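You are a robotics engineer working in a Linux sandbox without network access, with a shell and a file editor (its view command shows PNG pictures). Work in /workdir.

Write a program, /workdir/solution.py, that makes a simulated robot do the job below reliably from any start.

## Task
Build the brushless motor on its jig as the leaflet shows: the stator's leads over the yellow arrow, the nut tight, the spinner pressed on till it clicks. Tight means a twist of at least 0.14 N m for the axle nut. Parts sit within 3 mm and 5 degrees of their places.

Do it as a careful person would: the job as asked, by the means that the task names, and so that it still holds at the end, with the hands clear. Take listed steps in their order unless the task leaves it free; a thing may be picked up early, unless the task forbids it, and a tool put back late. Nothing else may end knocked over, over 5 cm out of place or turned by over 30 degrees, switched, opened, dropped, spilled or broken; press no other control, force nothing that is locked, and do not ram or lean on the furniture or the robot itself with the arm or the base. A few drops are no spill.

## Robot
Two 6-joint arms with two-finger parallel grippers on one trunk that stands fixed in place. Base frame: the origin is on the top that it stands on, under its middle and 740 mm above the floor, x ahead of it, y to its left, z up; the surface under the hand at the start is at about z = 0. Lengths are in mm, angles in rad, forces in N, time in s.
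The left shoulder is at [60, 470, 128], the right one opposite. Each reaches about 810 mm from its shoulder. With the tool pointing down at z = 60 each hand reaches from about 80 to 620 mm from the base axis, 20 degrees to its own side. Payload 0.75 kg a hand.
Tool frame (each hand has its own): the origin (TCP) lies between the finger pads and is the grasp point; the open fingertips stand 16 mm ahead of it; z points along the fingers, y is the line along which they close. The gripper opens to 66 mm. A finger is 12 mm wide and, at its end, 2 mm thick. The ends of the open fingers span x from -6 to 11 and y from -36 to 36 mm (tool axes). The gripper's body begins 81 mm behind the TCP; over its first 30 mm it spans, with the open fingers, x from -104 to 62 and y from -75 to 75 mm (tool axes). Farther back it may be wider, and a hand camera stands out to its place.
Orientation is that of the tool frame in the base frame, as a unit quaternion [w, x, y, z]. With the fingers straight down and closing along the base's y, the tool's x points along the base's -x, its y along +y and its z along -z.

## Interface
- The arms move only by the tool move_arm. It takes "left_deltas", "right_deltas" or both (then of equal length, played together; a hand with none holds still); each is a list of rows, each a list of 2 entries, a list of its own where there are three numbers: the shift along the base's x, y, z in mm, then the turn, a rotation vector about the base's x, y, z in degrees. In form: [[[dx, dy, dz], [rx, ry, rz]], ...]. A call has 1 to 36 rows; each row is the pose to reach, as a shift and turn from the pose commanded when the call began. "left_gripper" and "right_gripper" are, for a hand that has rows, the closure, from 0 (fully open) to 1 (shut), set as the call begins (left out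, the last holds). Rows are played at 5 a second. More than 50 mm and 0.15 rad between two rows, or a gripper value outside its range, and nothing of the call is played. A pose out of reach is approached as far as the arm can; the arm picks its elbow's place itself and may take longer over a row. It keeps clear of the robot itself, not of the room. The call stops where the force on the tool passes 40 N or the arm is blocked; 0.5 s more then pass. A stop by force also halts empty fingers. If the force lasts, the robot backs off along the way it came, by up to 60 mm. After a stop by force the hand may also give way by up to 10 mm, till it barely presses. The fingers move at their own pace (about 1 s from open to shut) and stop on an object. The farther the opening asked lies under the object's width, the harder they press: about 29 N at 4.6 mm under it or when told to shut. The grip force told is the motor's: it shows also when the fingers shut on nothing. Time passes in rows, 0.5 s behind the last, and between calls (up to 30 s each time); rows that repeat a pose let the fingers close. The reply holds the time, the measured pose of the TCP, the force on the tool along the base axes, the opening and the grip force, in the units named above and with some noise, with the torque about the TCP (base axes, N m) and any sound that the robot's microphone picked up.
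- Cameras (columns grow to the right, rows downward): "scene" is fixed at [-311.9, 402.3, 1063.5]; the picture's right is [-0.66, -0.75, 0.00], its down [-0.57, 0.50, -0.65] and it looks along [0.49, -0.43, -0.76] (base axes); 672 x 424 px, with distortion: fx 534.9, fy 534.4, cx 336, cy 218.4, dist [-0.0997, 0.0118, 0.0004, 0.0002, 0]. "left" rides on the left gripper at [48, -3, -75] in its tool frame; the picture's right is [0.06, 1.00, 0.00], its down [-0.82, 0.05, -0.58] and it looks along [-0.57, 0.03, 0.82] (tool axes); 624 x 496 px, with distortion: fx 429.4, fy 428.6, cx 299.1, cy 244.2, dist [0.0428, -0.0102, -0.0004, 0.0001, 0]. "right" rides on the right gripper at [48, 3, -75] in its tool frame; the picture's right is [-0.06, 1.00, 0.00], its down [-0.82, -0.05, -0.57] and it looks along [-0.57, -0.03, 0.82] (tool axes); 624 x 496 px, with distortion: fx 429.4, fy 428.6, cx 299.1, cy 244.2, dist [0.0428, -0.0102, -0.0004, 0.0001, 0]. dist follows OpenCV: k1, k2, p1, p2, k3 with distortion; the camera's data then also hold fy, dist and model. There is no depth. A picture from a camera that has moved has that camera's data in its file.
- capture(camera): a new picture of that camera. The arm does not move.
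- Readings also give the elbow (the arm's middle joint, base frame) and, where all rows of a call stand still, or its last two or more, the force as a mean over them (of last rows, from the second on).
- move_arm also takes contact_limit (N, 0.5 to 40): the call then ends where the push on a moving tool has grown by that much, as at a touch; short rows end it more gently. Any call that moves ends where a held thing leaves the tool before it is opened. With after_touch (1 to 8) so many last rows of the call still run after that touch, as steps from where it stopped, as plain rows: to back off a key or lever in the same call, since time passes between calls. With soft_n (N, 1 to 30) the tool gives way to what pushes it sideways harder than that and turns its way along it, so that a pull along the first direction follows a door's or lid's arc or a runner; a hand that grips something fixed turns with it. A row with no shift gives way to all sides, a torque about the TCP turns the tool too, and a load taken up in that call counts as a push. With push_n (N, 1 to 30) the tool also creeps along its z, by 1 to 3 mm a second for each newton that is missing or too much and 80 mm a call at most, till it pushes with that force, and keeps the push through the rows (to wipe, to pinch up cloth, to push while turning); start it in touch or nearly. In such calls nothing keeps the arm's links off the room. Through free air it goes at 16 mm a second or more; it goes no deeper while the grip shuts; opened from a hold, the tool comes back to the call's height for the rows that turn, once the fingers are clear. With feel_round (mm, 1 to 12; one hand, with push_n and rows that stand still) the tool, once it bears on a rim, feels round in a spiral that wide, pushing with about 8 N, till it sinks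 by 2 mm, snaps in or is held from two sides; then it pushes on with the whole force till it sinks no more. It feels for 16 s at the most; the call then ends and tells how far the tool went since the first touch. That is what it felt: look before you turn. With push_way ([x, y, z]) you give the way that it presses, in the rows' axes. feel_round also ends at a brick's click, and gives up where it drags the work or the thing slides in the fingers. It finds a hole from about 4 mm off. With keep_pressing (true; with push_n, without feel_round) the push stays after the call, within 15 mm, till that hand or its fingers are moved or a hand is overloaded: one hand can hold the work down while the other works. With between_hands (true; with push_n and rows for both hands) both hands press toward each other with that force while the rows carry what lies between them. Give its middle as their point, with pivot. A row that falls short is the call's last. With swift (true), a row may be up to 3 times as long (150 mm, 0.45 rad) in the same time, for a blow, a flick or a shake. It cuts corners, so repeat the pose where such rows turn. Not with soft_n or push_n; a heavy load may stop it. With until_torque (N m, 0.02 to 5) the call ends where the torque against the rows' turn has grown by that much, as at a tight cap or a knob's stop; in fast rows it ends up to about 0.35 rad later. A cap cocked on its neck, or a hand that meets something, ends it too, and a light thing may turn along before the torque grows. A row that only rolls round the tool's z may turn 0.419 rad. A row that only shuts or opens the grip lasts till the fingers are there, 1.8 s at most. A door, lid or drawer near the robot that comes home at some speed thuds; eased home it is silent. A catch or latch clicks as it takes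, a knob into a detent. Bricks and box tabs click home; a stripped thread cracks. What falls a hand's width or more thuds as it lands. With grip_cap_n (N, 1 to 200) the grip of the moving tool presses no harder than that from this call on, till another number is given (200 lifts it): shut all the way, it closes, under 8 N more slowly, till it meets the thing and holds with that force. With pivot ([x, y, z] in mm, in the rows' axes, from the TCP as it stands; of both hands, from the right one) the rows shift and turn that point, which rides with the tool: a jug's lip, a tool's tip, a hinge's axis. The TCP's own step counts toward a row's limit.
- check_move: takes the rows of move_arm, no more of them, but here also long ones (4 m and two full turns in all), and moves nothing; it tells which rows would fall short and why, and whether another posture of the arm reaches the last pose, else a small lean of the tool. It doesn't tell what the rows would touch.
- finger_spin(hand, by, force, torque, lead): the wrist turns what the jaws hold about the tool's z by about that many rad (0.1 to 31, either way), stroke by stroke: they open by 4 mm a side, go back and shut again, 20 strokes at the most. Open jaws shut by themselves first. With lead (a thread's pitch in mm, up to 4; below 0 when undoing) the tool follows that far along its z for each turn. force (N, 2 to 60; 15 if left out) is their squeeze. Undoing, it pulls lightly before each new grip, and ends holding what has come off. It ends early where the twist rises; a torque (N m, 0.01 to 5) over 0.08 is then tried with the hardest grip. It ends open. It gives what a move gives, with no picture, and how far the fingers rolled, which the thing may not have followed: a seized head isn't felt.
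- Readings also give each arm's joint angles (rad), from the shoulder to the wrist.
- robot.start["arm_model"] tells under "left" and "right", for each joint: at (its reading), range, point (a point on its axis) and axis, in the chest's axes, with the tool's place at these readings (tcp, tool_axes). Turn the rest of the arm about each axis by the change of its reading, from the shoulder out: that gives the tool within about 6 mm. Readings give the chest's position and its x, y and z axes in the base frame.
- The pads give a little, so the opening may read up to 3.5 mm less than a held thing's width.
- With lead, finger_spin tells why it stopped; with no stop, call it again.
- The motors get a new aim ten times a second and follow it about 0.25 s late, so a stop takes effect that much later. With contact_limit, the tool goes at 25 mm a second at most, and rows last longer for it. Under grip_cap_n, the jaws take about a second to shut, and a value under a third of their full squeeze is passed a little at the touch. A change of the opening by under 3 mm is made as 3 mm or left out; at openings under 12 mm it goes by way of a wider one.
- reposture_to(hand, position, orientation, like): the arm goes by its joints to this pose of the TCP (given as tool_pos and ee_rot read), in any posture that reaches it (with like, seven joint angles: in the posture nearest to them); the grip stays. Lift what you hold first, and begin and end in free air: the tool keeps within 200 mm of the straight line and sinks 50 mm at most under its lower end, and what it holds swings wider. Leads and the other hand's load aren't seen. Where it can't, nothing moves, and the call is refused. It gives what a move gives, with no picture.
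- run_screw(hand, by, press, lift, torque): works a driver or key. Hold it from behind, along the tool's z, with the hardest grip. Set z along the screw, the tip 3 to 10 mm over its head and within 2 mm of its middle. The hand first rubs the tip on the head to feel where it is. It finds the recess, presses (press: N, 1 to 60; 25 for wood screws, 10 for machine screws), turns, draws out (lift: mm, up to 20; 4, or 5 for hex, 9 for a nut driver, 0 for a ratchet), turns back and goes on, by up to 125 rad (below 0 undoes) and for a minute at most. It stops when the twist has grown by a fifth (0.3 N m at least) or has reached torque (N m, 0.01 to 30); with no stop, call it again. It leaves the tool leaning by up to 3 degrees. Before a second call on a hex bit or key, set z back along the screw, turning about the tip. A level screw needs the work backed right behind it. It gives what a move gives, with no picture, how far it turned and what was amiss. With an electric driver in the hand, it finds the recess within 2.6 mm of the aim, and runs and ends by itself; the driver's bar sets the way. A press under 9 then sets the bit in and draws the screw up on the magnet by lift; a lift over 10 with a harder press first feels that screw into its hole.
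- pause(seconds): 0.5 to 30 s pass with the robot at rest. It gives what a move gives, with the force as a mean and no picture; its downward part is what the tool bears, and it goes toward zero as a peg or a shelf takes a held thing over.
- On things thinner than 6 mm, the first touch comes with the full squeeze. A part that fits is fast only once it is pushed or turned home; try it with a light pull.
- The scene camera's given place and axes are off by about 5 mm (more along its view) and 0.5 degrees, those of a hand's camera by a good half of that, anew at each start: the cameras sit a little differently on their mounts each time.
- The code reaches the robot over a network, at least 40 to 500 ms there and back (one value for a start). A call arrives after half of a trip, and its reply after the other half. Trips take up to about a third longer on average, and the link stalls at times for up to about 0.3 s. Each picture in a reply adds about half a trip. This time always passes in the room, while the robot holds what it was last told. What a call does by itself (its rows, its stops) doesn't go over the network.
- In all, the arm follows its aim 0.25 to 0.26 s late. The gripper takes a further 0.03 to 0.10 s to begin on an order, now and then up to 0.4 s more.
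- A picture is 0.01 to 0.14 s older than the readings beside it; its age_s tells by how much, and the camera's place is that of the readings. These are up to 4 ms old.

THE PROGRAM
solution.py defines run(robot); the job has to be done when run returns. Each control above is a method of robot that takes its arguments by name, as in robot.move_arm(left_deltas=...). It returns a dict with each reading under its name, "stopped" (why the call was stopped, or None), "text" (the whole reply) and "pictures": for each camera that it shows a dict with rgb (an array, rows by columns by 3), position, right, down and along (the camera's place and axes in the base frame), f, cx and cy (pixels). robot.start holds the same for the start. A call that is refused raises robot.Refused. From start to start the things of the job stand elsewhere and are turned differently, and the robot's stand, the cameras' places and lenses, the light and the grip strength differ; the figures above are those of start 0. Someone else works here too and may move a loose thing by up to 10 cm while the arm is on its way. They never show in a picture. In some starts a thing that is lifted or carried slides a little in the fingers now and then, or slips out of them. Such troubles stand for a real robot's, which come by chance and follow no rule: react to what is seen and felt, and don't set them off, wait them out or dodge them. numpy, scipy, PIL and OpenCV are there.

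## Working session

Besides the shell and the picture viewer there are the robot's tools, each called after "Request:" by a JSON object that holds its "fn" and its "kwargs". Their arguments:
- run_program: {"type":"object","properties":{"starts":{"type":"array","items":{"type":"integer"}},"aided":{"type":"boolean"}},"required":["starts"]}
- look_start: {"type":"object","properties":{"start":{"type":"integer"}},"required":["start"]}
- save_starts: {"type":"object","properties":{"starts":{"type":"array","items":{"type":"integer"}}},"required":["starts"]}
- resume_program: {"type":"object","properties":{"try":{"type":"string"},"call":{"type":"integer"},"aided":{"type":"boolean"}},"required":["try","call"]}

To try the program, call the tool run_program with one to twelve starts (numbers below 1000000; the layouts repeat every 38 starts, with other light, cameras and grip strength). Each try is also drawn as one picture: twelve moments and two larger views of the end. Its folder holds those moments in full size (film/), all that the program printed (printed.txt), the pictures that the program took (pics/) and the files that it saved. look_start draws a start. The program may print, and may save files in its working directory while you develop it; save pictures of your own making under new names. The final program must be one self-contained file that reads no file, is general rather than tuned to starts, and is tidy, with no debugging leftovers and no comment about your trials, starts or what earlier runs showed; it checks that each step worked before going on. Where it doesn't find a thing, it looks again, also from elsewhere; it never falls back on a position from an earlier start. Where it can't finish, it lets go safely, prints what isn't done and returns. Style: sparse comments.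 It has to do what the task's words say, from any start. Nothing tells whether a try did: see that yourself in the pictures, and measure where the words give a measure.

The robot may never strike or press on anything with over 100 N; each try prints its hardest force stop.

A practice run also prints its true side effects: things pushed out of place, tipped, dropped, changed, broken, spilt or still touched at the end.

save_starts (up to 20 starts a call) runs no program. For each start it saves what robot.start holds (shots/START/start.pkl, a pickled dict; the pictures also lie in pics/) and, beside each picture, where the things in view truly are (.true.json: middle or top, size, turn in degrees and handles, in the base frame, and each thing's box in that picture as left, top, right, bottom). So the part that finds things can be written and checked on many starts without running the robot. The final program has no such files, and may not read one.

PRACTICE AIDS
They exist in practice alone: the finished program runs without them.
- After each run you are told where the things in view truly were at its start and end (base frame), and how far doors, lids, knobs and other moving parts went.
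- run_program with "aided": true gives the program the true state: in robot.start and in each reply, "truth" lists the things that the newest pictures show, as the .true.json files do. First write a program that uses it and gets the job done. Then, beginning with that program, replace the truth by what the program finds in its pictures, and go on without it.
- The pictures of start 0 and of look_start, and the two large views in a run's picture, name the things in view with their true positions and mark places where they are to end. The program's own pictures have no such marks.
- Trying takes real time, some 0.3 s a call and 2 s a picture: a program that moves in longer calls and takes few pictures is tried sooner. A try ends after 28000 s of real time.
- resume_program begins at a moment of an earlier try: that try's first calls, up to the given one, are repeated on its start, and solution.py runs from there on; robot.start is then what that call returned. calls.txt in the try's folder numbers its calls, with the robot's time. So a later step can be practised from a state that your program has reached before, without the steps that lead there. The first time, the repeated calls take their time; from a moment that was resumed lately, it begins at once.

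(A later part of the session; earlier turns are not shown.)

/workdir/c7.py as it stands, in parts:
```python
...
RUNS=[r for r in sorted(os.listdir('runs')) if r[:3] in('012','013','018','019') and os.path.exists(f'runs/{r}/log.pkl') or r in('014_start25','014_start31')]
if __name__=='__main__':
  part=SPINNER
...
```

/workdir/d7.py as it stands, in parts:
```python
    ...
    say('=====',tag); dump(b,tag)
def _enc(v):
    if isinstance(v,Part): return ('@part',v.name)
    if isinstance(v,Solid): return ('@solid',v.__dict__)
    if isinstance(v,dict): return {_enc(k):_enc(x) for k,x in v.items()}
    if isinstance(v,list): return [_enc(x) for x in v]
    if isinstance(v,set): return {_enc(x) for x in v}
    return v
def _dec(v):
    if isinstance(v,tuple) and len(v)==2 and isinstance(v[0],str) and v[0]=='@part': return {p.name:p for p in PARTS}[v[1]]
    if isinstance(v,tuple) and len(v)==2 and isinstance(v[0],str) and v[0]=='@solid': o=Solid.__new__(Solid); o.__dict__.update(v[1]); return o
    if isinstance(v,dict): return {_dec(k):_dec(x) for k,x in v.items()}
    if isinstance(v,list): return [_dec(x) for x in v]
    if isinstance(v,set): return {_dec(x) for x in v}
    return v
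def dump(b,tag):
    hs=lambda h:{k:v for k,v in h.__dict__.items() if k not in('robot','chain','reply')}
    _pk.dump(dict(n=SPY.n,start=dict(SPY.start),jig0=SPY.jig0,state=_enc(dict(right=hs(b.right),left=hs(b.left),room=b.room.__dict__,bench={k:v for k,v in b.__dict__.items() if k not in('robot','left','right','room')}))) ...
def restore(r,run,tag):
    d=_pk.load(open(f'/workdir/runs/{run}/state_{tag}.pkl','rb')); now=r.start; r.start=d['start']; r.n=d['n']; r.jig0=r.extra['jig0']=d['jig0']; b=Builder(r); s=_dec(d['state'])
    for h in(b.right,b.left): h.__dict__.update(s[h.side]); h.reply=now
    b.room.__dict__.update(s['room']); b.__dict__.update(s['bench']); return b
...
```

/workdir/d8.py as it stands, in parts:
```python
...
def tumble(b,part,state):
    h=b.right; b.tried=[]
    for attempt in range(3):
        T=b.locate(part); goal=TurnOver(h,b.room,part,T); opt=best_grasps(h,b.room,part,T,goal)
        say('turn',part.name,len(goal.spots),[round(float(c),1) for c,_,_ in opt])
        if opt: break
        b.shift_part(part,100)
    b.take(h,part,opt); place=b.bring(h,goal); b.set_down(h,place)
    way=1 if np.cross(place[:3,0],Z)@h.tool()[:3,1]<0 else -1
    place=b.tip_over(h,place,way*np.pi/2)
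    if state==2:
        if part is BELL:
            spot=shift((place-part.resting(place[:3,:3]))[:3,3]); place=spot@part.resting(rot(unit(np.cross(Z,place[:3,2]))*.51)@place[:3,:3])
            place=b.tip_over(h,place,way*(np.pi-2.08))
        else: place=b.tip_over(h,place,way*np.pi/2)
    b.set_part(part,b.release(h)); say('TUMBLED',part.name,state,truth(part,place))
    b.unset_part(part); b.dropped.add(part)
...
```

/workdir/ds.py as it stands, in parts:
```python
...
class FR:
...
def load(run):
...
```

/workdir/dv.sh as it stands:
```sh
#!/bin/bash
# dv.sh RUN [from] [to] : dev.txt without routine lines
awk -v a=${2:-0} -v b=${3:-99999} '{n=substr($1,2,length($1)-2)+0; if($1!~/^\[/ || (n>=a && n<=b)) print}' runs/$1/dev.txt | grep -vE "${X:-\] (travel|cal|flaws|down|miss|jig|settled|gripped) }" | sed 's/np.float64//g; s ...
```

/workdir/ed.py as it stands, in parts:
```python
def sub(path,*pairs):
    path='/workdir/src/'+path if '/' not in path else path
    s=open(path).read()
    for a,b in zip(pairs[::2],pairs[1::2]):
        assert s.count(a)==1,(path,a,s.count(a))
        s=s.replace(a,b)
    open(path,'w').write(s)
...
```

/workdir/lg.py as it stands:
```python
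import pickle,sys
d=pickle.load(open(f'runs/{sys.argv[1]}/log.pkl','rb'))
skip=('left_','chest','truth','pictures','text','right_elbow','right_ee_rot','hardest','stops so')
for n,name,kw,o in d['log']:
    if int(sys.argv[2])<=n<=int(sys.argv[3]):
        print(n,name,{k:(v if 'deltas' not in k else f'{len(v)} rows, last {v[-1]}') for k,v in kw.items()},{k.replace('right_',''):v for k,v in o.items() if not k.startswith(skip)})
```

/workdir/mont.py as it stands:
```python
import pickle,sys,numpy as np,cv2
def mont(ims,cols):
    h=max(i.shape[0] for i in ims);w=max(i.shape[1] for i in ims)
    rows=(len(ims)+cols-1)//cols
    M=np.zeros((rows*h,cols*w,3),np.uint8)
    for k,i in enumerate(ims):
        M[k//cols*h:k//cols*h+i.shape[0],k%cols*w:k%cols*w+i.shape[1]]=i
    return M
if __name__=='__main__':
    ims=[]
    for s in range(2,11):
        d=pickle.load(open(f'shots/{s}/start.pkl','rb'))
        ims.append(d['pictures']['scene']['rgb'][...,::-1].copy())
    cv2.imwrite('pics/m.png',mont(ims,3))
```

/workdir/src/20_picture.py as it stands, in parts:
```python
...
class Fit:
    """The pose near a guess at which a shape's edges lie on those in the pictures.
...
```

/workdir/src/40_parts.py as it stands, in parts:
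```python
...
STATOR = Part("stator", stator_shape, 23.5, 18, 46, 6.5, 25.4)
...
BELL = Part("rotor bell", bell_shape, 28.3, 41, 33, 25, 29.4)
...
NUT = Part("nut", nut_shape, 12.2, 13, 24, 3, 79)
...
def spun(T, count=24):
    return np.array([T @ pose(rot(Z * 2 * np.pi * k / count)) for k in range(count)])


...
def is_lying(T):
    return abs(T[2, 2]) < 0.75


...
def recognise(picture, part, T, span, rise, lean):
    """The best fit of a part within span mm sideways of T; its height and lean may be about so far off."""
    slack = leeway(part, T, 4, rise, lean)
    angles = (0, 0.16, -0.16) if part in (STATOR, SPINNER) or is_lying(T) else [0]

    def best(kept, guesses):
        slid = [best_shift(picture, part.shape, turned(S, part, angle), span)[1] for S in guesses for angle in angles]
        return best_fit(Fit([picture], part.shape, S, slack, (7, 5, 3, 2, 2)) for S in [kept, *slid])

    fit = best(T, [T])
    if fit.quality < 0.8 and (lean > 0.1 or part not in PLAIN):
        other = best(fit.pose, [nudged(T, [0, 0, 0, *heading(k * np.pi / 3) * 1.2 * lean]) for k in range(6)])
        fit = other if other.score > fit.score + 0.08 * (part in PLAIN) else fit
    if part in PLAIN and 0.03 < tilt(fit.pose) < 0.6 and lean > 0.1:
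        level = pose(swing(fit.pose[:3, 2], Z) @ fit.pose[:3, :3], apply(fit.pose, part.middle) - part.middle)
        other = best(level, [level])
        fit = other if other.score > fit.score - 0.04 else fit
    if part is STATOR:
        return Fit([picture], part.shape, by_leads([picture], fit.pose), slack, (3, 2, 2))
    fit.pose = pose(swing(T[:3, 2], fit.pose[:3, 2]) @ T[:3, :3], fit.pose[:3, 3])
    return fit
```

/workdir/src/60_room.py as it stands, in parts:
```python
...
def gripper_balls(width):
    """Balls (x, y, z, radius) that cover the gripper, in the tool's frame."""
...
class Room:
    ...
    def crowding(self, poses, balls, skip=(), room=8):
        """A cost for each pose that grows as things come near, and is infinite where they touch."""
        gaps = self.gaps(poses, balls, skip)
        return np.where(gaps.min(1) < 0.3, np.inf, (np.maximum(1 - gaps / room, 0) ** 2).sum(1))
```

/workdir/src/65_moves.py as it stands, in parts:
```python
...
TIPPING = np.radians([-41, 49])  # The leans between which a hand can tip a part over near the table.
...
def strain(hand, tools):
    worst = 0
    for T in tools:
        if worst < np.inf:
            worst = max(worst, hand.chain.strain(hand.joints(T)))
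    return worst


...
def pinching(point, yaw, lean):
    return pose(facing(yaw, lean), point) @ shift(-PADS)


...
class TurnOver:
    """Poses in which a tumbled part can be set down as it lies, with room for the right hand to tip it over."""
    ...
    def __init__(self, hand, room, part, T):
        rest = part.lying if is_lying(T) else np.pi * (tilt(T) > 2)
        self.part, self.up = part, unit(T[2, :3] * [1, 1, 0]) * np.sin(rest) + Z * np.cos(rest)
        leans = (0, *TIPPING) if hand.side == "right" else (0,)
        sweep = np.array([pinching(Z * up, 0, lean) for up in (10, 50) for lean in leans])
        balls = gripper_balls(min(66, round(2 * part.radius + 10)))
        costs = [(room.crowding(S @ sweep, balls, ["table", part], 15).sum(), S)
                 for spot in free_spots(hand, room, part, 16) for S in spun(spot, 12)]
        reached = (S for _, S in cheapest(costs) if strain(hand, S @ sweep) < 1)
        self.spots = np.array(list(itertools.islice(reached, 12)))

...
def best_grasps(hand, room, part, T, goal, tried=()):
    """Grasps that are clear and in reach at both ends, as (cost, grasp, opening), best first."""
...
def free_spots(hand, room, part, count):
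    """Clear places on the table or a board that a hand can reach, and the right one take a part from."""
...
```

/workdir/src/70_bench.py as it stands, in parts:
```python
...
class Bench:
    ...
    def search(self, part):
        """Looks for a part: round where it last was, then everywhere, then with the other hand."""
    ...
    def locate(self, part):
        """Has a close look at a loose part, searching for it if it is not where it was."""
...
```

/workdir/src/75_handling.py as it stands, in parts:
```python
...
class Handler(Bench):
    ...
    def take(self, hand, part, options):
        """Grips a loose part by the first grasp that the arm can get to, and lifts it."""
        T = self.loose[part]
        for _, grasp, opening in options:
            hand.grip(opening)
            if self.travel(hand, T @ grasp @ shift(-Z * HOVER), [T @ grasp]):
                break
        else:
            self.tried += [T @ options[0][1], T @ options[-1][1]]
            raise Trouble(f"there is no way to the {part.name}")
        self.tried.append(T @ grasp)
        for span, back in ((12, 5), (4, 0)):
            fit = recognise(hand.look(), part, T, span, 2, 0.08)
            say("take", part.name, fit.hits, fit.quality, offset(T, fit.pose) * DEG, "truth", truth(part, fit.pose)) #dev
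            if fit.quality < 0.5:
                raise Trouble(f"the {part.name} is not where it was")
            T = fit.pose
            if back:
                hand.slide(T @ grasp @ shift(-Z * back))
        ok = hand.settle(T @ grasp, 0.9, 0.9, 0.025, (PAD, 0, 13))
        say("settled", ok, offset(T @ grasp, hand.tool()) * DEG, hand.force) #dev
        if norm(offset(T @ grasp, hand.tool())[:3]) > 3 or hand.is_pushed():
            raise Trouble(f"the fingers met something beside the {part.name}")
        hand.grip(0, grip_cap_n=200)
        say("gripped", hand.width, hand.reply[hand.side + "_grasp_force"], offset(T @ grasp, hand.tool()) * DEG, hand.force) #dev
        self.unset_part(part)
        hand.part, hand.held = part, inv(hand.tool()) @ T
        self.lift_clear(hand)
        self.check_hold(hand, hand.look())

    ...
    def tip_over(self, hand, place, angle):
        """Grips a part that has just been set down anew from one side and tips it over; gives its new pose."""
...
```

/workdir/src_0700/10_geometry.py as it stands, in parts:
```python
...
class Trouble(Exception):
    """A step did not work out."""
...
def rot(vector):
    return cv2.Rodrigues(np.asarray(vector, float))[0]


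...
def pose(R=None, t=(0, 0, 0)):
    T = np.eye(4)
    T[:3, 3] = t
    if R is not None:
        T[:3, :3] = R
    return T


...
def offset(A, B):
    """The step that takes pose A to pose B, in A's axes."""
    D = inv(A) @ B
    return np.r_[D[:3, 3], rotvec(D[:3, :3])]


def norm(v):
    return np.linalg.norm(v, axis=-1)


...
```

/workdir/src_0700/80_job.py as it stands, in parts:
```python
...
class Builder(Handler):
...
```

```bash
cd /workdir && python fv.py 4 0.8 026_start63:178:100,60,500,460 182:100,60,500,460 184:100,60,500,460 190:100,60,500,460 196:100,60,500,460 222:100,60,500,460 235:100,60,500,460 283:100,60,500,460 026_start56:355:100,60,500,460 361:100,60,500,460 469:100,60,500,460 026_start54:104:100,60,500,460;  X='\] (travel|cal|flaws|miss|jig|down) ' ./dv.sh 026_start56 437 520 | grep '^\['
```

```text
[437] regrip 53.8 [-3.9  1.3  0.3]
[452] regrip 53.8 [ 1.0 -0.7  1.3]
[469] locate rotor bell 29 0.33 [  9.8   7.2   0.8 -11.0  14.1  -0.0] truth [-10.3   0.3  23.5] T11/0
[481] find rotor bell [(0.76, ([ 361.0, -476.0,   33.0])), (0.76, ([ 361.0, -476.0,   33.0])), (0.26, ([ 427.0, -460.0,    1.0]))]
[481] found rotor bell 0.76 [-2.7 -2.   0.1] T1/0
[484] locate rotor bell 82 0.91 [-0.0  0.1 -0.6  0.4 -0.1  0.0] truth [-2.8 -2.  -0.6] T1/0
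[484] grasps [(0.1, 1, 48), (0.1, 1, 48), (0.2, 1, 48), (0.2, 1, 48), (0.2, 1, 48), (0.2, 7, 48), (0.2, 8, 48), (0.2, 7, 48), (0.2, 1, 48), (0.3, 8, 48), (0.3, 7, 48), (0
[488] take rotor bell 81 0.85 [ 0.1 -0.2 -0.0  0.1 -0.4  0.0] truth [-3.  -2.2 -0.2] T1/0
[490] take rotor bell 81 0.98 [-0.2 -0.1  0.2  0.1 -0.0  0.0] truth [-3.2 -2.3 -0. ] T0/0
[491] settled True [ 0.5  0.0  0.9 -0.2  0.7 -0.2] [-2.3  0.7  2.0]
[492] gripped 31.7 24.9 [ 0.4 -0.0  0.9 -0.2  0.7 -0.2] [-0.6  0.2  1.3]
[494] hold rotor bell 31.7 58 0.98 [ 0.2 -0.0  0.1  0.2  0.0  0.0] truth [-4.1 -2.  -0.2] T0/0
[497] hold rotor bell 31.7 51 0.86 [ 0.0 -0.0  0.1 -0.1  0.0  0.0] truth [ 0.3 -0.8  0.4] T0/0
[500] hold rotor bell 31.7 49 0.83 [-0.0 -0.0  0.0 -0.0  0.0  0.0] truth [ 0.5 -1.2  0.9] T0/0
[520] inspect rotor bell 144 0.97 [ 1.1  0.6  0.4 -0.0 -0.4 -0.0] truth [0.1 0.1 0.3] T0/0
[520] ===== collar
[520] Traceback (most recent call last):
[520] time 963.55 160.79
```

View /workdir/pics/m.png

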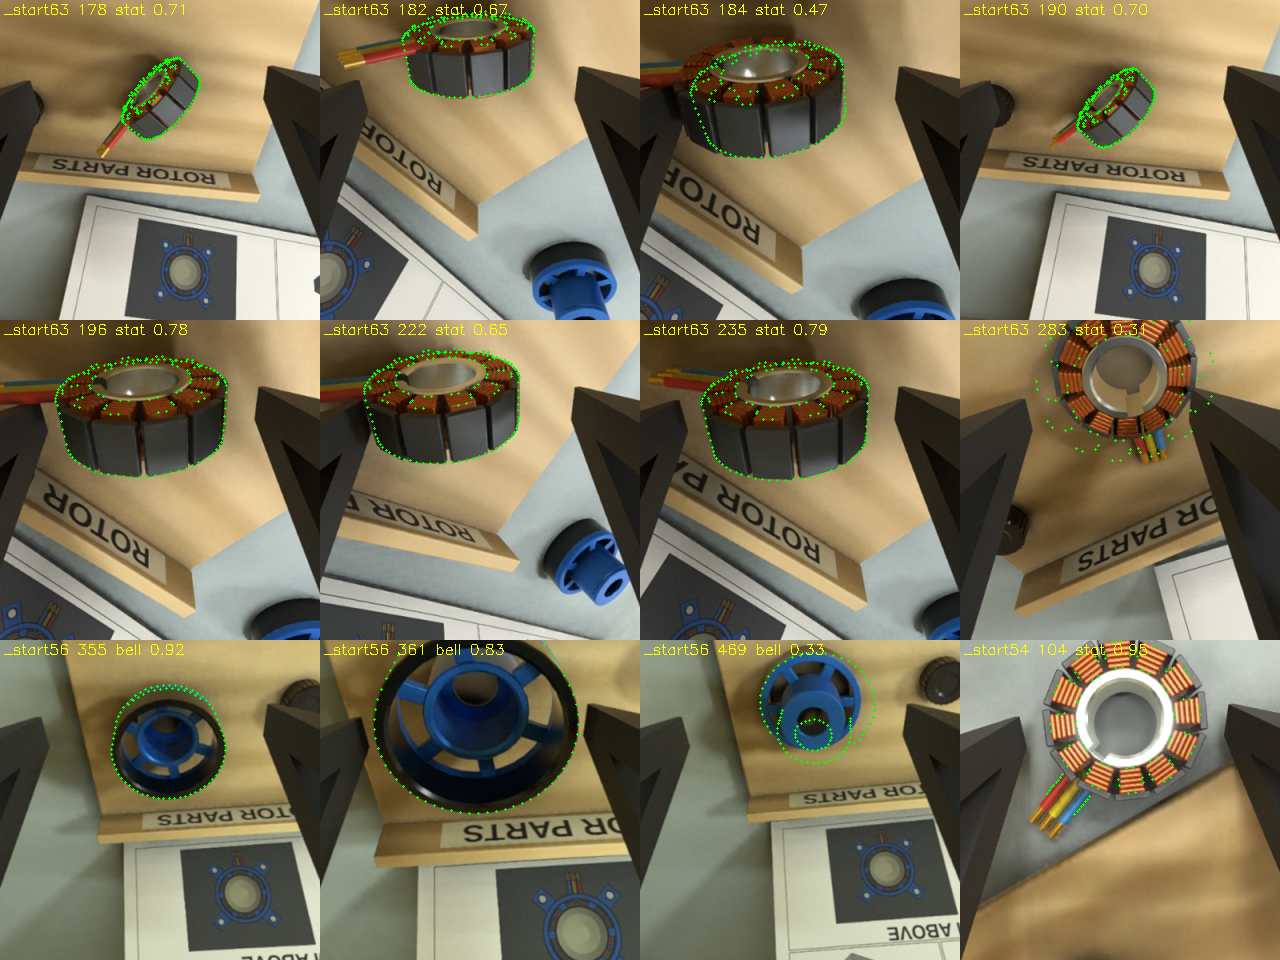

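```bash
cd /workdir && cat > o5.py <<'E'
from ds import *
import sys,os,time
src=open('d7.py').read(); _pk=pickle; exec(src[src.index('def _enc'):src.index('def dump')])
def state(run,tag):
    d=pickle.load(open(f'runs/{run}/state_{tag}.pkl','rb')); b=Builder(FR(d['start'])); s=_dec(d['state'])
    for h in(b.right,b.left): h.__dict__.update(s[h.side])
    b.room.__dict__.update(s['room']); b.__dict__.update(s['bench']); return b
if __name__=='__main__':
  for r in sorted(glob.glob('runs/02[236]_*')):
    run=os.path.basename(r); out=[]; t0=time.time()
    for part in(STATOR,BELL,NUT):
        if not os.path.exists(f'{r}/state_{part.name}.pkl'): continue
        try: b=state(run,part.name)
        except Exception: continue
        g=TurnOver(b.right,b.room,part,pose(rot(X*np.pi))); out.append(f"{part.name} {len(g.spots)}")
    print(run,out,f'{time.time()-t0:.1f}s')
E
python o5.py
```

```text
022_start41 ['stator 6', 'rotor bell 9', 'nut 12'] 5.1s
022_start43 ['stator 5', 'rotor bell 8', 'nut 12'] 5.2s
022_start58 ['stator 1', 'rotor bell 7', 'nut 12'] 4.8s
022_start70 ['stator 12', 'rotor bell 11', 'nut 12'] 5.4s
022_start72 ['stator 6', 'rotor bell 6', 'nut 12'] 5.3s
022_start73 ['stator 4', 'rotor bell 3'] 3.3s
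022_start77 ['stator 5', 'rotor bell 5', 'nut 9'] 5.4s
022_start85 ['stator 12', 'rotor bell 12', 'nut 12'] 5.5s
023_start44 ['stator 5', 'rotor bell 12', 'nut 12'] 5.1s
023_start45 ['stator 11', 'rotor bell 10', 'nut 12'] 5.5s
023_start46 ['stator 7', 'rotor bell 9', 'nut 10'] 6.0s
023_start48 ['stator 11', 'rotor bell 12', 'nut 12'] 6.3s
023_start49 ['stator 7', 'rotor bell 11', 'nut 12'] 6.0s
023_start51 ['stator 4', 'rotor bell 12', 'nut 12'] 5.8s
023_start53 ['stator 7', 'rotor bell 11', 'nut 12'] 6.0s
023_start76 ['stator 5', 'rotor bell 9', 'nut 12'] 5.9s
026_start54 ['stator 10'] 1.8s
026_start55 ['stator 6', 'rotor bell 7', 'nut 11'] 5.6s
026_start56 ['stator 3', 'rotor bell 3'] 3.6s
026_start57 ['stator 0', 'rotor bell 0'] 3.6s
026_start59 ['stator 2'] 1.9s
026_start61 ['stator 5'] 1.8s
026_start62 ['stator 3'] 1.9s
026_start63 ['stator 10'] 2.0s
```

```bash
cd /workdir && cat > o6.py <<'E'
from o5 import *
for run in('026_start57','026_start59','022_start58','026_start56','022_start73'):
  for part in(STATOR,BELL):
    try: b=state(run,part.name)
    except Exception: continue
    hand,room=b.right,b.room; t0=time.time()
    sweep=np.array([pinching(Z*up,0,lean) for up in (10 if part is STATOR else 22,50) for lean in (0,*TIPPING)]); balls=gripper_balls(min(66,round(2*part.radius+10)))
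    sp=free_spots(hand,room,part,60)
    C=np.array([[(room.crowding(S@sweep,balls,['table',part],15).sum(),strain(hand,S@sweep)) for S in spun(spot,24)] for spot in sp])
    f=np.isfinite(C[...,0]); print(run,part.name,len(sp),'clear',f.sum(),'strain<1',(C[...,1]<1).sum(),'both',(f&(C[...,1]<1)).sum(),'<50',(f&(C[...,1]<50)).sum(),'any',(f&(C[...,1]<99)).sum(),f'{time.time()-t0:.0f}s')
E
python o6.py
```

```text
026_start57 stator 26 clear 188 strain<1 41 both 0 <50 1 any 1 7s
026_start57 rotor bell 34 clear 322 strain<1 113 both 42 <50 45 any 48 10s
026_start59 stator 39 clear 199 strain<1 139 both 7 <50 12 any 18 12s
022_start58 stator 20 clear 28 strain<1 106 both 3 <50 3 any 4 6s
022_start58 rotor bell 30 clear 133 strain<1 166 both 43 <50 44 any 46 10s
026_start56 stator 30 clear 297 strain<1 50 both 5 <50 5 any 9 7s
026_start56 rotor bell 41 clear 475 strain<1 100 both 31 <50 34 any 44 11s
022_start73 stator 30 clear 106 strain<1 92 both 8 <50 9 any 16 9s
022_start73 rotor bell 42 clear 317 strain<1 165 both 29 <50 34 any 48 13s
```

```bash
cd /workdir && python - <<'E'
from ed import *
sub('65_moves.py','for up in (10, 50) for lean in leans])','for up in (22 if part is BELL else 10, 50) for lean in leans])',
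 'free_spots(hand, room, part, 16) for S in spun(spot, 12)]','free_spots(hand, room, part, 40) for S in spun(spot)]',
 'if strain(hand, S @ sweep) < 1)','if strain(hand, S @ sweep) < 2)')
sub('40_parts.py','''    if part is STATOR:
        return Fit([picture], part.shape, by_leads''','''    if part is STATOR and not is_lying(T):
        return Fit([picture], part.shape, by_leads''')
sub('75_handling.py','''            if fit.quality < 0.5:
                raise Trouble(f"the {part.name} is not where it was")''','''            if fit.quality < 0.5 or norm(offset(T, fit.pose)[3:]) > 0.6:
                raise Trouble(f"the {part.name} is not where it was")''')
sub('/workdir/d8.py','''        T=b.locate(part); goal=TurnOver(h,b.room,part,T); opt=best_grasps(h,b.room,part,T,goal)
''','''        T=b.locate(part); goal=TurnOver(h,b.room,part,T)
        if not len(goal.spots): raise Trouble('no spots')
        opt=best_grasps(h,b.room,part,T,goal)
''','''    place=b.tip_over(h,place,way*np.pi/2)
    if state==2:''','''    if part is STATOR and state==2: way=-way if False else way
    place=b.tip_over(h,place,way*np.pi/2)
    if state==2:''')
E
sed -i 's/for r in sorted(glob.glob(.runs\/02\[236\]_\*.))/for r in sorted(glob.glob("runs\/026_*"))/' o5.py; python o5.py; rm -f tmp/plan_*; ./build.sh devlog.py d7.py d8.py
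```

```text
026_start54 ['stator 12'] 5.0s
026_start55 ['stator 12', 'rotor bell 12', 'nut 12'] 18.4s
026_start56 ['stator 5', 'rotor bell 12'] 13.0s
026_start57 ['stator 1', 'rotor bell 12'] 11.6s
026_start59 ['stator 12'] 8.0s
026_start61 ['stator 12'] 6.1s
026_start62 ['stator 11'] 5.1s
026_start63 ['stator 12'] 6.4s
```

Request:
{"fn": "run_program", "kwargs": {"starts": [54,57,59,61,62,63,64,65], "aided": true}}

```text
start 54: the program ran to its end; ended at 758 s after 584 calls; force stops 0; side effects: none; picture: runs/027_start54/film.png
truly, at the start (base frame, mm): wound stator middle [105.0, 39.0, 9.0], turned 32.0 degrees; ball bearing middle [154.0, 115.0, 23.0], turned -78.0 degrees; ball bearing middle [175.0, 13.0, 23.0], turned -78.0 degrees; brass spacer middle [268.0, 32.0, 24.0], turned -78.0 degrees; rotor bell middle [151.0, -268.0, 21.0], turned 84.0 degrees; axle collar middle [245.0, -295.0, 22.0], turned -90.0 degrees; axle nut middle [453.0, -389.0, 7.0], turned -172.0 degrees; spinner cap middle [378.0, -93.0, 19.0], turned -101.0 degrees; rotor parts board middle [300.0, -340.0, 17.0], turned -90.0 degrees; motor jig middle [280.0, -150.0, 43.0], turned -90.0 degrees; motor leaflet middle [560.0, -92.0, 133.0], turned -90.0 degrees
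truly, at the end (base frame, mm): wound stator middle [269.0, -151.0, 34.0], turned -90.0 degrees; rotor bell middle [281.0, -150.0, 50.0], turned 69.0 degrees; spinner cap middle [281.0, -150.0, 89.0], turned 11.0 degrees; rotor parts board middle [300.0, -340.0, 17.0], turned -90.0 degrees; motor jig middle [280.0, -150.0, 43.0], turned -90.0 degrees

start 57: the program ran to its end; ended at 1047 s after 689 calls; force stops 0; side effects: none; picture: runs/027_start57/film.png
truly, at the start (base frame, mm): wound stator middle [270.0, 92.0, 9.0], turned 88.0 degrees; ball bearing middle [319.0, 34.0, 23.0], turned -84.0 degrees; ball bearing middle [329.0, -71.0, 23.0], turned -84.0 degrees; brass spacer middle [424.0, -62.0, 24.0], turned -84.0 degrees; rotor bell middle [224.0, -417.0, 27.0], turned -101.0 degrees; axle collar middle [293.0, -363.0, 22.0], turned -93.0 degrees; axle nut middle [343.0, -405.0, 19.0], turned 131.0 degrees; spinner cap middle [204.0, -213.0, 19.0], turned 58.0 degrees; stator parts board middle [379.0, -16.0, 17.0], turned -84.0 degrees; motor jig middle [330.0, -200.0, 43.0], turned -90.0 degrees; rotor parts board middle [346.0, -411.0, 17.0], turned -93.0 degrees; motor leaflet middle [597.0, -195.0, 133.0], turned -90.0 degrees
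truly, at the end (base frame, mm): wound stator middle [319.0, -200.0, 34.0], turned -90.0 degrees; ball bearing middle [330.0, -200.0, 47.0], turned -70.0 degrees; ball bearing middle [330.0, -200.0, 64.0], turned -100.0 degrees; brass spacer middle [330.0, -200.0, 56.0], turned -90.0 degrees; rotor bell middle [330.0, -199.0, 50.0], turned -62.0 degrees; spinner cap middle [330.0, -199.0, 89.0], turned 105.0 degrees; rotor parts board middle [346.0, -411.0, 17.0], turned -93.0 degrees; motor jig middle [330.0, -200.0, 43.0], turned -90.0 degrees; motor leaflet middle [597.0, -195.0, 133.0], turned -90.0 degrees

start 59: the program ran to its end; ended at 1050 s after 747 calls; force stops 0; side effects: none; picture: runs/027_start59/film.png
truly, at the start (base frame, mm): wound stator middle [188.0, 78.0, 9.0], turned -100.0 degrees; ball bearing middle [311.0, 130.0, 23.0], turned -88.0 degrees; ball bearing middle [314.0, 25.0, 23.0], turned -88.0 degrees; brass spacer middle [409.0, 28.0, 24.0], turned -88.0 degrees; rotor bell middle [207.0, -363.0, 21.0], turned -85.0 degrees; axle collar middle [294.0, -279.0, 22.0], turned -90.0 degrees; axle nut middle [393.0, -455.0, 7.0], turned -74.0 degrees; spinner cap middle [331.0, -400.0, 30.0], turned 85.0 degrees; stator parts board middle [368.0, 77.0, 17.0], turned -88.0 degrees; motor jig middle [330.0, -150.0, 43.0], turned -90.0 degrees; motor leaflet middle [592.0, -131.0, 133.0], turned -88.0 degrees; rotor parts board middle [349.0, -324.0, 17.0], turned -90.0 degrees
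truly, at the end (base frame, mm): wound stator middle [319.0, -150.0, 34.0], turned -90.0 degrees; ball bearing middle [330.0, -150.0, 47.0], turned -89.0 degrees; ball bearing middle [330.0, -150.0, 64.0], turned -103.0 degrees; brass spacer middle [330.0, -150.0, 56.0], turned -86.0 degrees; rotor bell middle [330.0, -150.0, 50.0], turned -120.0 degrees; spinner cap middle [330.0, -150.0, 89.0], turned -165.0 degrees; rotor parts board middle [349.0, -324.0, 17.0], turned -90.0 degrees; motor jig middle [330.0, -150.0, 43.0], turned -90.0 degrees; motor leaflet middle [592.0, -131.0, 133.0], turned -88.0 degrees

start 61: the program ran to its end; ended at 1312 s after 846 calls; force stops 0; side effects: none; picture: runs/027_start61/film.png
truly, at the start (base frame, mm): wound stator middle [423.0, 142.0, 9.0], turned 98.0 degrees; ball bearing middle [311.0, 42.0, 23.0], turned -73.0 degrees; ball bearing middle [341.0, -59.0, 23.0], turned -73.0 degrees; brass spacer middle [432.0, -32.0, 24.0], turned -73.0 degrees; rotor bell middle [442.0, -505.0, 33.0], turned -106.0 degrees; axle collar middle [348.0, -367.0, 22.0], turned -94.0 degrees; axle nut middle [242.0, -364.0, 7.0], turned -23.0 degrees; spinner cap middle [198.0, -226.0, 19.0], turned 53.0 degrees; rotor parts board middle [400.0, -415.0, 17.0], turned -94.0 degrees; motor jig middle [330.0, -200.0, 43.0], turned -90.0 degrees; motor leaflet middle [619.0, -200.0, 133.0], turned -90.0 degrees
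truly, at the end (base frame, mm): wound stator middle [319.0, -200.0, 34.0], turned -89.0 degrees; rotor bell middle [331.0, -200.0, 50.0], turned -59.0 degrees; spinner cap middle [331.0, -200.0, 89.0], turned 150.0 degrees; rotor parts board middle [401.0, -415.0, 17.0], turned -94.0 degrees; motor jig middle [330.0, -200.0, 43.0], turned -90.0 degrees; motor leaflet middle [619.0, -200.0, 133.0], turned -90.0 degrees

start 62: the program ran to its end; ended at 1135 s after 802 calls; force stops 0; side effects: none; picture: runs/027_start62/film.png
truly, at the start (base frame, mm): wound stator middle [416.0, 78.0, 9.0], turned 23.0 degrees; ball bearing middle [237.0, 81.0, 23.0], turned -89.0 degrees; ball bearing middle [238.0, -24.0, 23.0], turned -89.0 degrees; brass spacer middle [333.0, -23.0, 24.0], turned -89.0 degrees; rotor bell middle [150.0, -49.0, 21.0], turned 11.0 degrees; axle collar middle [223.0, -278.0, 22.0], turned -98.0 degrees; axle nut middle [181.0, -350.0, 19.0], turned 95.0 degrees; spinner cap middle [340.0, -336.0, 31.0], turned 81.0 degrees; stator parts board middle [293.0, 27.0, 17.0], turned -89.0 degrees; rotor parts board middle [272.0, -330.0, 17.0], turned -98.0 degrees; motor jig middle [280.0, -150.0, 43.0], turned -90.0 degrees; motor leaflet middle [569.0, -150.0, 133.0], turned -90.0 degrees
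truly, at the end (base frame, mm): wound stator middle [269.0, -150.0, 34.0], turned -90.0 degrees; rotor bell middle [281.0, -150.0, 50.0], turned 58.0 degrees; spinner cap middle [281.0, -150.0, 89.0], turned -51.0 degrees; rotor parts board middle [273.0, -327.0, 17.0], turned -100.0 degrees; motor jig middle [280.0, -150.0, 43.0], turned -90.0 degrees; motor leaflet middle [569.0, -150.0, 133.0], turned -90.0 degrees

start 63: the program ran to its end; ended at 1174 s after 811 calls; force stops 0; side effects: none; picture: runs/027_start63/film.png
truly, at the start (base frame, mm): wound stator middle [149.0, 65.0, 15.0], turned -44.0 degrees; ball bearing middle [269.0, 138.0, 23.0], turned -122.0 degrees; ball bearing middle [213.0, 50.0, 23.0], turned -122.0 degrees; brass spacer middle [293.0, -1.0, 24.0], turned -122.0 degrees; rotor bell middle [443.0, -175.0, 21.0], turned -67.0 degrees; axle collar middle [324.0, -335.0, 22.0], turned -82.0 degrees; axle nut middle [444.0, -433.0, 19.0], turned -102.0 degrees; spinner cap middle [219.0, -211.0, 19.0], turned 160.0 degrees; rotor parts board middle [385.0, -372.0, 17.0], turned -82.0 degrees; motor jig middle [330.0, -150.0, 43.0], turned -90.0 degrees; motor leaflet middle [610.0, -172.0, 133.0], turned -89.0 degrees
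truly, at the end (base frame, mm): wound stator middle [319.0, -150.0, 34.0], turned -91.0 degrees; rotor bell middle [330.0, -150.0, 50.0], turned -44.0 degrees; spinner cap middle [330.0, -150.0, 89.0], turned -24.0 degrees; rotor parts board middle [385.0, -372.0, 17.0], turned -82.0 degrees; motor jig middle [330.0, -150.0, 43.0], turned -90.0 degrees; motor leaflet middle [610.0, -172.0, 133.0], turned -89.0 degrees

start 64: the program ran to its end; ended at 948 s after 608 calls; force stops 0; side effects: none; picture: runs/027_start64/film.png
truly, at the start (base frame, mm): wound stator middle [352.0, 168.0, 17.0], turned -49.0 degrees; ball bearing middle [262.0, 131.0, 23.0], turned -97.0 degrees; ball bearing middle [250.0, 26.0, 23.0], turned -97.0 degrees; brass spacer middle [344.0, 15.0, 24.0], turned -97.0 degrees; rotor bell middle [199.0, -293.0, 21.0], turned 77.0 degrees; axle collar middle [327.0, -276.0, 22.0], turned -91.0 degrees; axle nut middle [200.0, -169.0, 7.0], turned -117.0 degrees; spinner cap middle [330.0, -479.0, 19.0], turned 134.0 degrees; stator parts board middle [310.0, 70.0, 17.0], turned -97.0 degrees; motor jig middle [330.0, -150.0, 43.0], turned -90.0 degrees; rotor parts board middle [381.0, -322.0, 17.0], turned -91.0 degrees; motor leaflet middle [607.0, -150.0, 133.0], turned -88.0 degrees
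truly, at the end (base frame, mm): wound stator middle [319.0, -150.0, 34.0], turned -90.0 degrees; brass spacer middle [330.0, -150.0, 56.0], turned -111.0 degrees; rotor bell middle [331.0, -149.0, 50.0], turned 77.0 degrees; axle nut middle [330.0, -150.0, 86.0], turned 36.0 degrees; spinner cap middle [331.0, -149.0, 89.0], turned -11.0 degrees; rotor parts board middle [381.0, -322.0, 17.0], turned -91.0 degrees; motor jig middle [330.0, -150.0, 43.0], turned -90.0 degrees; motor leaflet middle [607.0, -150.0, 133.0], turned -88.0 degrees; stator parts board middle [310.0, 69.0, 17.0], turned -97.0 degrees

start 65: the program ran to its end; ended at 1570 s after 839 calls; force stops 0; side effects: none; picture: runs/027_start65/film.png
truly, at the start (base frame, mm): wound stator middle [184.0, 158.0, 16.0], turned 85.0 degrees; ball bearing middle [191.0, 104.0, 23.0], turned -89.0 degrees; ball bearing middle [193.0, -1.0, 23.0], turned -89.0 degrees; brass spacer middle [288.0, 0.0, 24.0], turned -89.0 degrees; rotor bell middle [319.0, -265.0, 33.0], turned -47.0 degrees; axle collar middle [214.0, -302.0, 22.0], turned -81.0 degrees; axle nut middle [267.0, -397.0, 19.0], turned 112.0 degrees; spinner cap middle [230.0, -487.0, 19.0], turned -69.0 degrees; rotor parts board middle [275.0, -338.0, 17.0], turned -81.0 degrees; motor jig middle [230.0, -150.0, 43.0], turned -90.0 degrees; motor leaflet middle [506.0, -137.0, 133.0], turned -87.0 degrees
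truly, at the end (base frame, mm): wound stator middle [219.0, -150.0, 34.0], turned -90.0 degrees; ball bearing middle [230.0, -150.0, 47.0], turned -126.0 degrees; ball bearing middle [230.0, -150.0, 64.0], turned -118.0 degrees; brass spacer middle [230.0, -150.0, 56.0], turned -81.0 degrees; rotor bell middle [229.0, -150.0, 50.0], turned 1.0 degrees; spinner cap middle [229.0, -150.0, 89.0], turned 12.0 degrees; rotor parts board middle [275.0, -338.0, 17.0], turned -81.0 degrees; motor jig middle [230.0, -150.0, 43.0], turned -90.0 degrees; motor leaflet middle [506.0, -137.0, 133.0], turned -87.0 degrees
```

```bash
cd /workdir; for r in runs/027_*; do echo "== $r $(grep PLAN $r/dev.txt)"; grep -E "TROUBLE|TUMBLED|Error|SOUND|regrip" $r/dev.txt | cut -c1-120; grep wrench $r/dev.txt | python3 -c "
import sys,re
for l in sys.stdin:
    v=eval(re.search(r'\[[-0-9, ]+\](?= )',l[l.index('wrench'):])[0]); print('  wrench',len(v),max(v),v[-3:])"; done
```

```text
== runs/027_start54 [93] PLAN 0 {'stator': 2, 'nut': 1}
[106] TUMBLE TROUBLE the fingers met something beside the stator
[402] regrip 23.2 [-3.4  2.2  3.7]
[405] TUMBLE TROUBLE there is no room to turn the hand
[566] SOUND heard snap
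  wrench 7 22 [18, 22, 20]
== runs/027_start57 [96] PLAN 4 {'stator': 2, 'rotor bell': 2}
[104] TUMBLE TROUBLE the stator is not where it was
[330] regrip 55.0 [3.4 0.3 2.3]
[346] regrip 53.5 [-5.8  1.1  1.9]
[355] TUMBLED rotor bell 2 [ 3.7 -4.6 -0.4] T180/180
[399] regrip 55.0 [ 0.6 -0.5  2.8]
[416] regrip 54.3 [-4.5  0.4  1.5]
[673] SOUND heard snap
  wrench 26 22 [20, 21, 22]
== runs/027_start59 [96] PLAN 6 {'collar': 1, 'rotor bell': 2}
[293] regrip 55.0 [ 0.1 -0.1 -0.1]
[308] regrip 53.1 [-0.8 -1.3  0.7]
[317] TUMBLED rotor bell 2 [ 2.6  6.7 -0.5] T180/180
[421] regrip 53.4 [-0.5 -1.2  0.8]
[437] regrip 53.1 [-1.6 -2.2  0.1]
[526] regrip 19.5 [-4.6  0.5  3.5]
[529] TUMBLE TROUBLE there is no room to turn the hand
[729] SOUND heard snap
  wrench 30 22 [18, 22, 21]
== runs/027_start61 [96] PLAN 3 {'stator': 1, 'nut': 2}
[172] regrip 45.2 [-1.6  0.5  1.3]
[182] TUMBLED stator 1 [ 0.9  0.5 -0.7] T90/90
[224] regrip 44.9 [-3.5 -3.0 -0.2]
[522] regrip 24.0 [-3.9  0.3  1.0]
[538] regrip 24.0 [-8.3 -0.3  1.4]
[549] TUMBLED nut 2 [-0.3 -1.9 -0.4] T180/180
[590] regrip 23.5 [-7.1  0.6  0.3]
[607] regrip 24.0 [-1.6  0.4  2.9]
[738] TROUBLE the spinner slipped out of the hand
[828] SOUND heard snap
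  wrench 12 22 [15, 22, 21]
== runs/027_start62 [96] PLAN 1 {'rotor bell': 1, 'collar': 2}
[335] regrip 53.9 [-1.3  0.3  2.1]
[346] TUMBLED rotor bell 1 [12.6  6.2  5.3] T90/119
[389] regrip 54.9 [ 0.4 -2.3  0.2]
[476] regrip 20.6 [-10.2  -0.6   0.8]
[491] regrip 19.2 [-1.7 -0.9  1.1]
[502] TUMBLED collar 2 [-2.4 -0.8  0. ] T180/180
[544] regrip 20.6 [3.7 0.3 3.3]
[560] regrip 19.6 [-7.5 -0.5  1.6]
[786] SOUND heard snap
  wrench 10 23 [16, 23, 19]
== runs/027_start63 [96] PLAN 2 {'rotor bell': 2, 'spacer': 1}
[250] regrip 13.9 [ 0.1 -0.5  1.1]
[260] TUMBLED spacer 1 [ 0.5 -1.3  1. ] T90/90
[301] regrip 13.9 [-4.5  1.1  0.4]
[427] regrip 54.9 [ 7.4  0.3 -1.1]
[443] regrip 53.7 [-4.8  0.3  0.9]
[452] TUMBLED rotor bell 2 [ 5.2  0.1 -0.4] T180/180
[493] regrip 53.6 [3.4 0.0 2.4]
[511] regrip 53.4 [-0.2  0.9  1.0]
[790] SOUND heard snap
  wrench 31 25 [18, 20, 25]
== runs/027_start64 [96] PLAN 7 {}
[591] SOUND heard snap
  wrench 6 25 [19, 18, 25]
== runs/027_start65 [90] PLAN 5 {'rotor bell': 1, 'lower bearing': 1}
[217] regrip 24.8 [-0.4  0.3  0.1]
[226] TUMBLED lower bearing 1 [-1.   1.4  0. ] T90/90
[242] TROUBLE neither hand can take the lower bearing where it lies
[251] TROUBLE neither hand can take the lower bearing where it lies
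[260] TROUBLE neither hand can take the lower bearing where it lies
[269] TROUBLE neither hand can take the lower bearing where it lies
[278] TROUBLE neither hand can take the lower bearing where it lies
[287] TROUBLE neither hand can take the lower bearing where it lies
[296] TROUBLE neither hand can take the lower bearing where it lies
[305] TROUBLE neither hand can take the lower bearing where it lies
[314] TROUBLE neither hand can take the lower bearing where it lies
[367] regrip 24.1 [-5.2 -0.4  0.6]
[526] regrip 55.1 [-7.9 -0.8  0.3]
[537] TUMBLED rotor bell 1 [10.   6.7  5.3] T90/117
[581] regrip 53.4 [ 0.0 -1.0 -1.4]
[823] SOUND heard snap
  wrench 4 22 [8, 20, 22]
```

```bash
cd /workdir && python lg.py 027_start54 402 405 | cut -c1-420; python lg.py 027_start59 527 529 | cut -c1-420; X='\] (travel|cal|flaws|miss|jig|down) ' ./dv.sh 027_start65 226 262 | grep '^\[';  X='\] (travel|cal|flaws|miss|jig|down) ' ./dv.sh 027_start65 314 345 | grep '^\['; echo; X='\] (travel|cal|flaws|miss|jig|down) ' ./dv.sh 027_start59 317 405 | grep '^\['
```

```text
402 move_arm {'right_deltas': '2 rows, last [[0.241, -0.497, 2.348], [0.2217, -0.253, -0.0736]]', 'right_gripper': 1.0, 'grip_cap_n': 200} {'stopped': None, 'time': 486.5, 'tool_pos': [379.0, -506.1, 17.9], 'wrist_force': [-3.4, 2.2, 3.7], 'moment': [0.1, -0.1, -0.07], 'width': 23.2, 'grasp_force': 27.6, 'joint angles': [-0.161, 0.593, 0.0, 1.623, 0.079, 1.679, 0.08], "right joints allow a turn about the tool's z of"
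403 move_arm {'right_deltas': '4 rows, last [[1.298, -1.827, 27.204], [-0.4374, -0.6779, -0.2835]]'} {'stopped': None, 'time': 487.9, 'tool_pos': [377.4, -510.4, 36.8], 'wrist_force': [-0.4, 0.6, -5.6], 'moment': [0.0, -0.22, -0.08], 'width': 23.2, 'grasp_force': 28.2, 'joint angles': [-0.169, 0.555, 0.0, 1.616, 0.07, 1.724, 0.086], "right joints allow a turn about the tool's z of": [2.967, -3.142]}
404 move_arm {'right_deltas': '11 rows, last [[-9.306, 4.442, -0.762], [-8.1338, -28.5518, 0.3124]]'} {'stopped': None, 'time': 490.7, 'tool_pos': [372.6, -508.1, 40.8], 'wrist_force': [9.1, -0.9, -1.3], 'moment': [0.07, 0.23, -0.03], 'width': 23.2, 'grasp_force': 27.6, 'joint angles': [-0.136, 0.195, 0.0, 1.998, 0.024, 1.176, 0.129], "right joints allow a turn about the tool's z of": [2.793, -3.142]}
405 move_arm {'right_deltas': '11 rows, last [[-6.729, 0.432, -1.678], [-8.3043, -28.8564, 0.0591]]'} {'stopped': None, 'time': 493.5, 'tool_pos': [365.2, -507.4, 40.4], 'wrist_force': [8.4, -0.9, -2.0], 'moment': [0.06, 0.19, -0.04], 'width': 23.2, 'grasp_force': 28.0, 'joint angles': [-0.08, -0.105, 0.0, 2.41, -0.12, 0.553, 0.281], "right joints allow a turn about the tool's z of": [2.793, -3.316]}
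527 move_arm {'right_deltas': '4 rows, last [[2.277, -0.527, 27.916], [-0.209, -1.0757, 0.0414]]'} {'stopped': None, 'time': 723.1, 'tool_pos': [358.0, -508.8, 37.2], 'wrist_force': [-0.5, 0.1, -5.3], 'moment': [0.01, -0.27, 0.03], 'width': 19.5, 'grasp_force': 32.7, 'joint angles': [-0.112, 0.504, 0.0, 1.707, -0.026, 1.686, -0.115], "right joints allow a turn about the tool's z of": [3.142, -2.793]}
528 move_arm {'right_deltas': '11 rows, last [[-9.022, -0.781, -0.905], [-0.7519, -29.9639, -1.0375]]'} {'stopped': None, 'time': 725.9, 'tool_pos': [352.7, -509.0, 41.9], 'wrist_force': [8.8, -1.1, -3.3], 'moment': [-0.04, 0.18, 0.05], 'width': 19.5, 'grasp_force': 33.0, 'joint angles': [-0.141, 0.136, 0.0, 2.08, 0.014, 1.147, -0.155], "right joints allow a turn about the tool's z of": [3.142, -2.793]}
529 move_arm {'right_deltas': '11 rows, last [[-6.398, -2.212, -1.949], [-1.0768, -29.7835, -1.0401]]'} {'stopped': None, 'time': 728.8, 'tool_pos': [346.6, -511.4, 41.7], 'wrist_force': [8.0, -0.5, -1.0], 'moment': [0.02, 0.21, 0.08], 'width': 19.5, 'grasp_force': 33.2, 'joint angles': [-0.202, -0.166, 0.0, 2.475, 0.162, 0.545, -0.328], "right joints allow a turn about the tool's z of": [3.316, -2.618]}
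[226] TUMBLED lower bearing 1 [-1.   1.4  0. ] T90/90
[236] find lower bearing [(0.68, ([ 397.0, -404.0,   25.0])), (0.66, ([ 440.0, -506.0,   14.0])), (0.65, ([ 388.0, -353.0,   26.0]))]
[236] found lower bearing 0.68 [-41.3  98.5   1.2] T87/90
[239] locate lower bearing 25 0.54 [ -1.2  -1.5   0.5  -2.6 -13.2   0.0] truth [-42.8 101.2  14.3] T74/90
[242] locate lower bearing 40 0.91 [ 1.5  5.6 -0.2 -0.7  1.3 -0.0] truth [-44.1 108.   10.5] T89/90
[242] grasps []
[242] shift right TurnOver 12 []
[242] shift left TurnOver 12 []
[242] TROUBLE neither hand can take the lower bearing where it lies
[248] locate lower bearing 23 0.5 [ -0.4  -6.6   0.2  -4.0 -12.5   0.0] truth [-43.  101.   13.4] T76/90
[251] locate lower bearing 43 0.93 [ 0.9  0.3  0.1 -0.1  1.1 -0.0] truth [-44.  107.6  11.1] T90/90
[251] grasps []
[251] shift right TurnOver 12 []
[251] shift left TurnOver 12 []
[251] TROUBLE neither hand can take the lower bearing where it lies
[257] locate lower bearing 22 0.48 [ -1.1  -5.7   0.3   1.0 -14.8   0.0] truth [-42.9 101.4  14.2] T75/90
[260] locate lower bearing 42 0.91 [ 2.0  0.8  0.0  0.3 -0.7  0.0] truth [-44.  107.8  10.1] T89/90
[260] grasps []
[260] shift right TurnOver 12 []
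[260] shift left TurnOver 12 []
[260] TROUBLE neither hand can take the lower bearing where it lies
[314] locate lower bearing 42 0.91 [ 0.1  0.1 -0.1 -0.3  1.2 -0.0] truth [-44.2 107.   11.9] T90/90
[314] grasps []
[314] shift right TurnOver 12 []
[314] shift left TurnOver 12 []
[314] TROUBLE neither hand can take the lower bearing where it lies
[320] locate lower bearing 24 0.23 [ 0.5 -5.4 -0.5  6.0 -6.9  0.0] truth [-43.8 101.1  12.1] T83/90
[332] find lower bearing [(0.74, ([ 440.0, -506.0,   15.0])), (0.56, ([ 384.0, -324.0,   31.0])), (0.53, ([ 378.0, -293.0,   33.0]))]
[332] found lower bearing 0.74 [-1.  -0.3  2.2] T88/90
[335] locate lower bearing 83 0.78 [ 2.5 -1.1  0.6  0.7  1.3 -0.0] truth [-0.5 -0.8 -0.6] T90/90
[335] grasps []
[335] shift right TurnOver 12 [(0.1, 0, 41), (0.6, 14, 41), (1.0, 14, 41), (1.2, 0, 41), (1.6, 0, 35), (1.9, 14, 41), (1.9, 14, 41), (2.1, 14, 35), (2.5, 14, 35), (3.8, 2
[335] shift left TurnOver 12 []
[339] take lower bearing 83 0.78 [-0.2 -0.5 -0.2 -0.2 -0.1 -0.0] truth [-1.3 -1.1  0. ] T90/90
[341] take lower bearing 87 0.82 [-0.7  0.1 -0.3  0.1  0.3  0.0] truth [-1.6 -1.1  0.7] T90/90

[317] TUMBLED rotor bell 2 [ 2.6  6.7 -0.5] T180/180
[330] find rotor bell [(0.59, ([ 196.0, -199.0,   21.0])), (0.35, ([ 198.0, -199.0,   25.0])), (0.31, ([ 200.0, -193.0,  -17.0]))]
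[392] find rotor bell [(0.66, ([ 197.0, -198.0,   22.0])), (0.39, ([ 198.0, -198.0,   22.0])), (0.37, ([ 199.0, -193.0,  -14.0]))]
[392] found rotor bell 0.66 [-1.1  1.5 -0.1] T175/175
[395] locate rotor bell 74 0.94 [ 0.8 -1.3  2.6 -5.3 -1.7 -0.0] truth [ 0.1  2.1 -1.6] T180/180
[395] grasps []
[395] shift right TurnOver 12 [(0.0, 0, 66), (0.0, 0, 66), (0.0, 0, 66), (0.1, 0, 66), (0.1, 0, 66), (0.1, 0, 66), (0.1, 0, 66), (0.2, 0, 66), (0.2, 0, 66), (0.3, 0, 66),
[395] shift left TurnOver 12 [(5.9, 43, 66), (6.1, 43, 66), (6.3, 43, 66), (7.4, 43, 66), (7.6, 43, 66), (7.8, 43, 66)]
[399] take rotor bell 61 0.97 [ 0.5  0.0 -0.0 -0.7 -0.7 -0.0] truth [ 0.2  1.3 -0.3] T179/180
[401] take rotor bell 60 0.97 [ 0.1  0.1 -0.3  0.6  0.3  0.0] truth [ 0.3  1.5 -0. ] T179/180
[404] settled True [ 0.6  0.7  0.4  0.1  0.1 -0.5] [ 1.1  2.9 -5.1]
[405] gripped 53.4 32.5 [ 0.9  0.6 -0.6  0.1 -0.1 -0.5] [-1.6 -2.0 -0.4]
```

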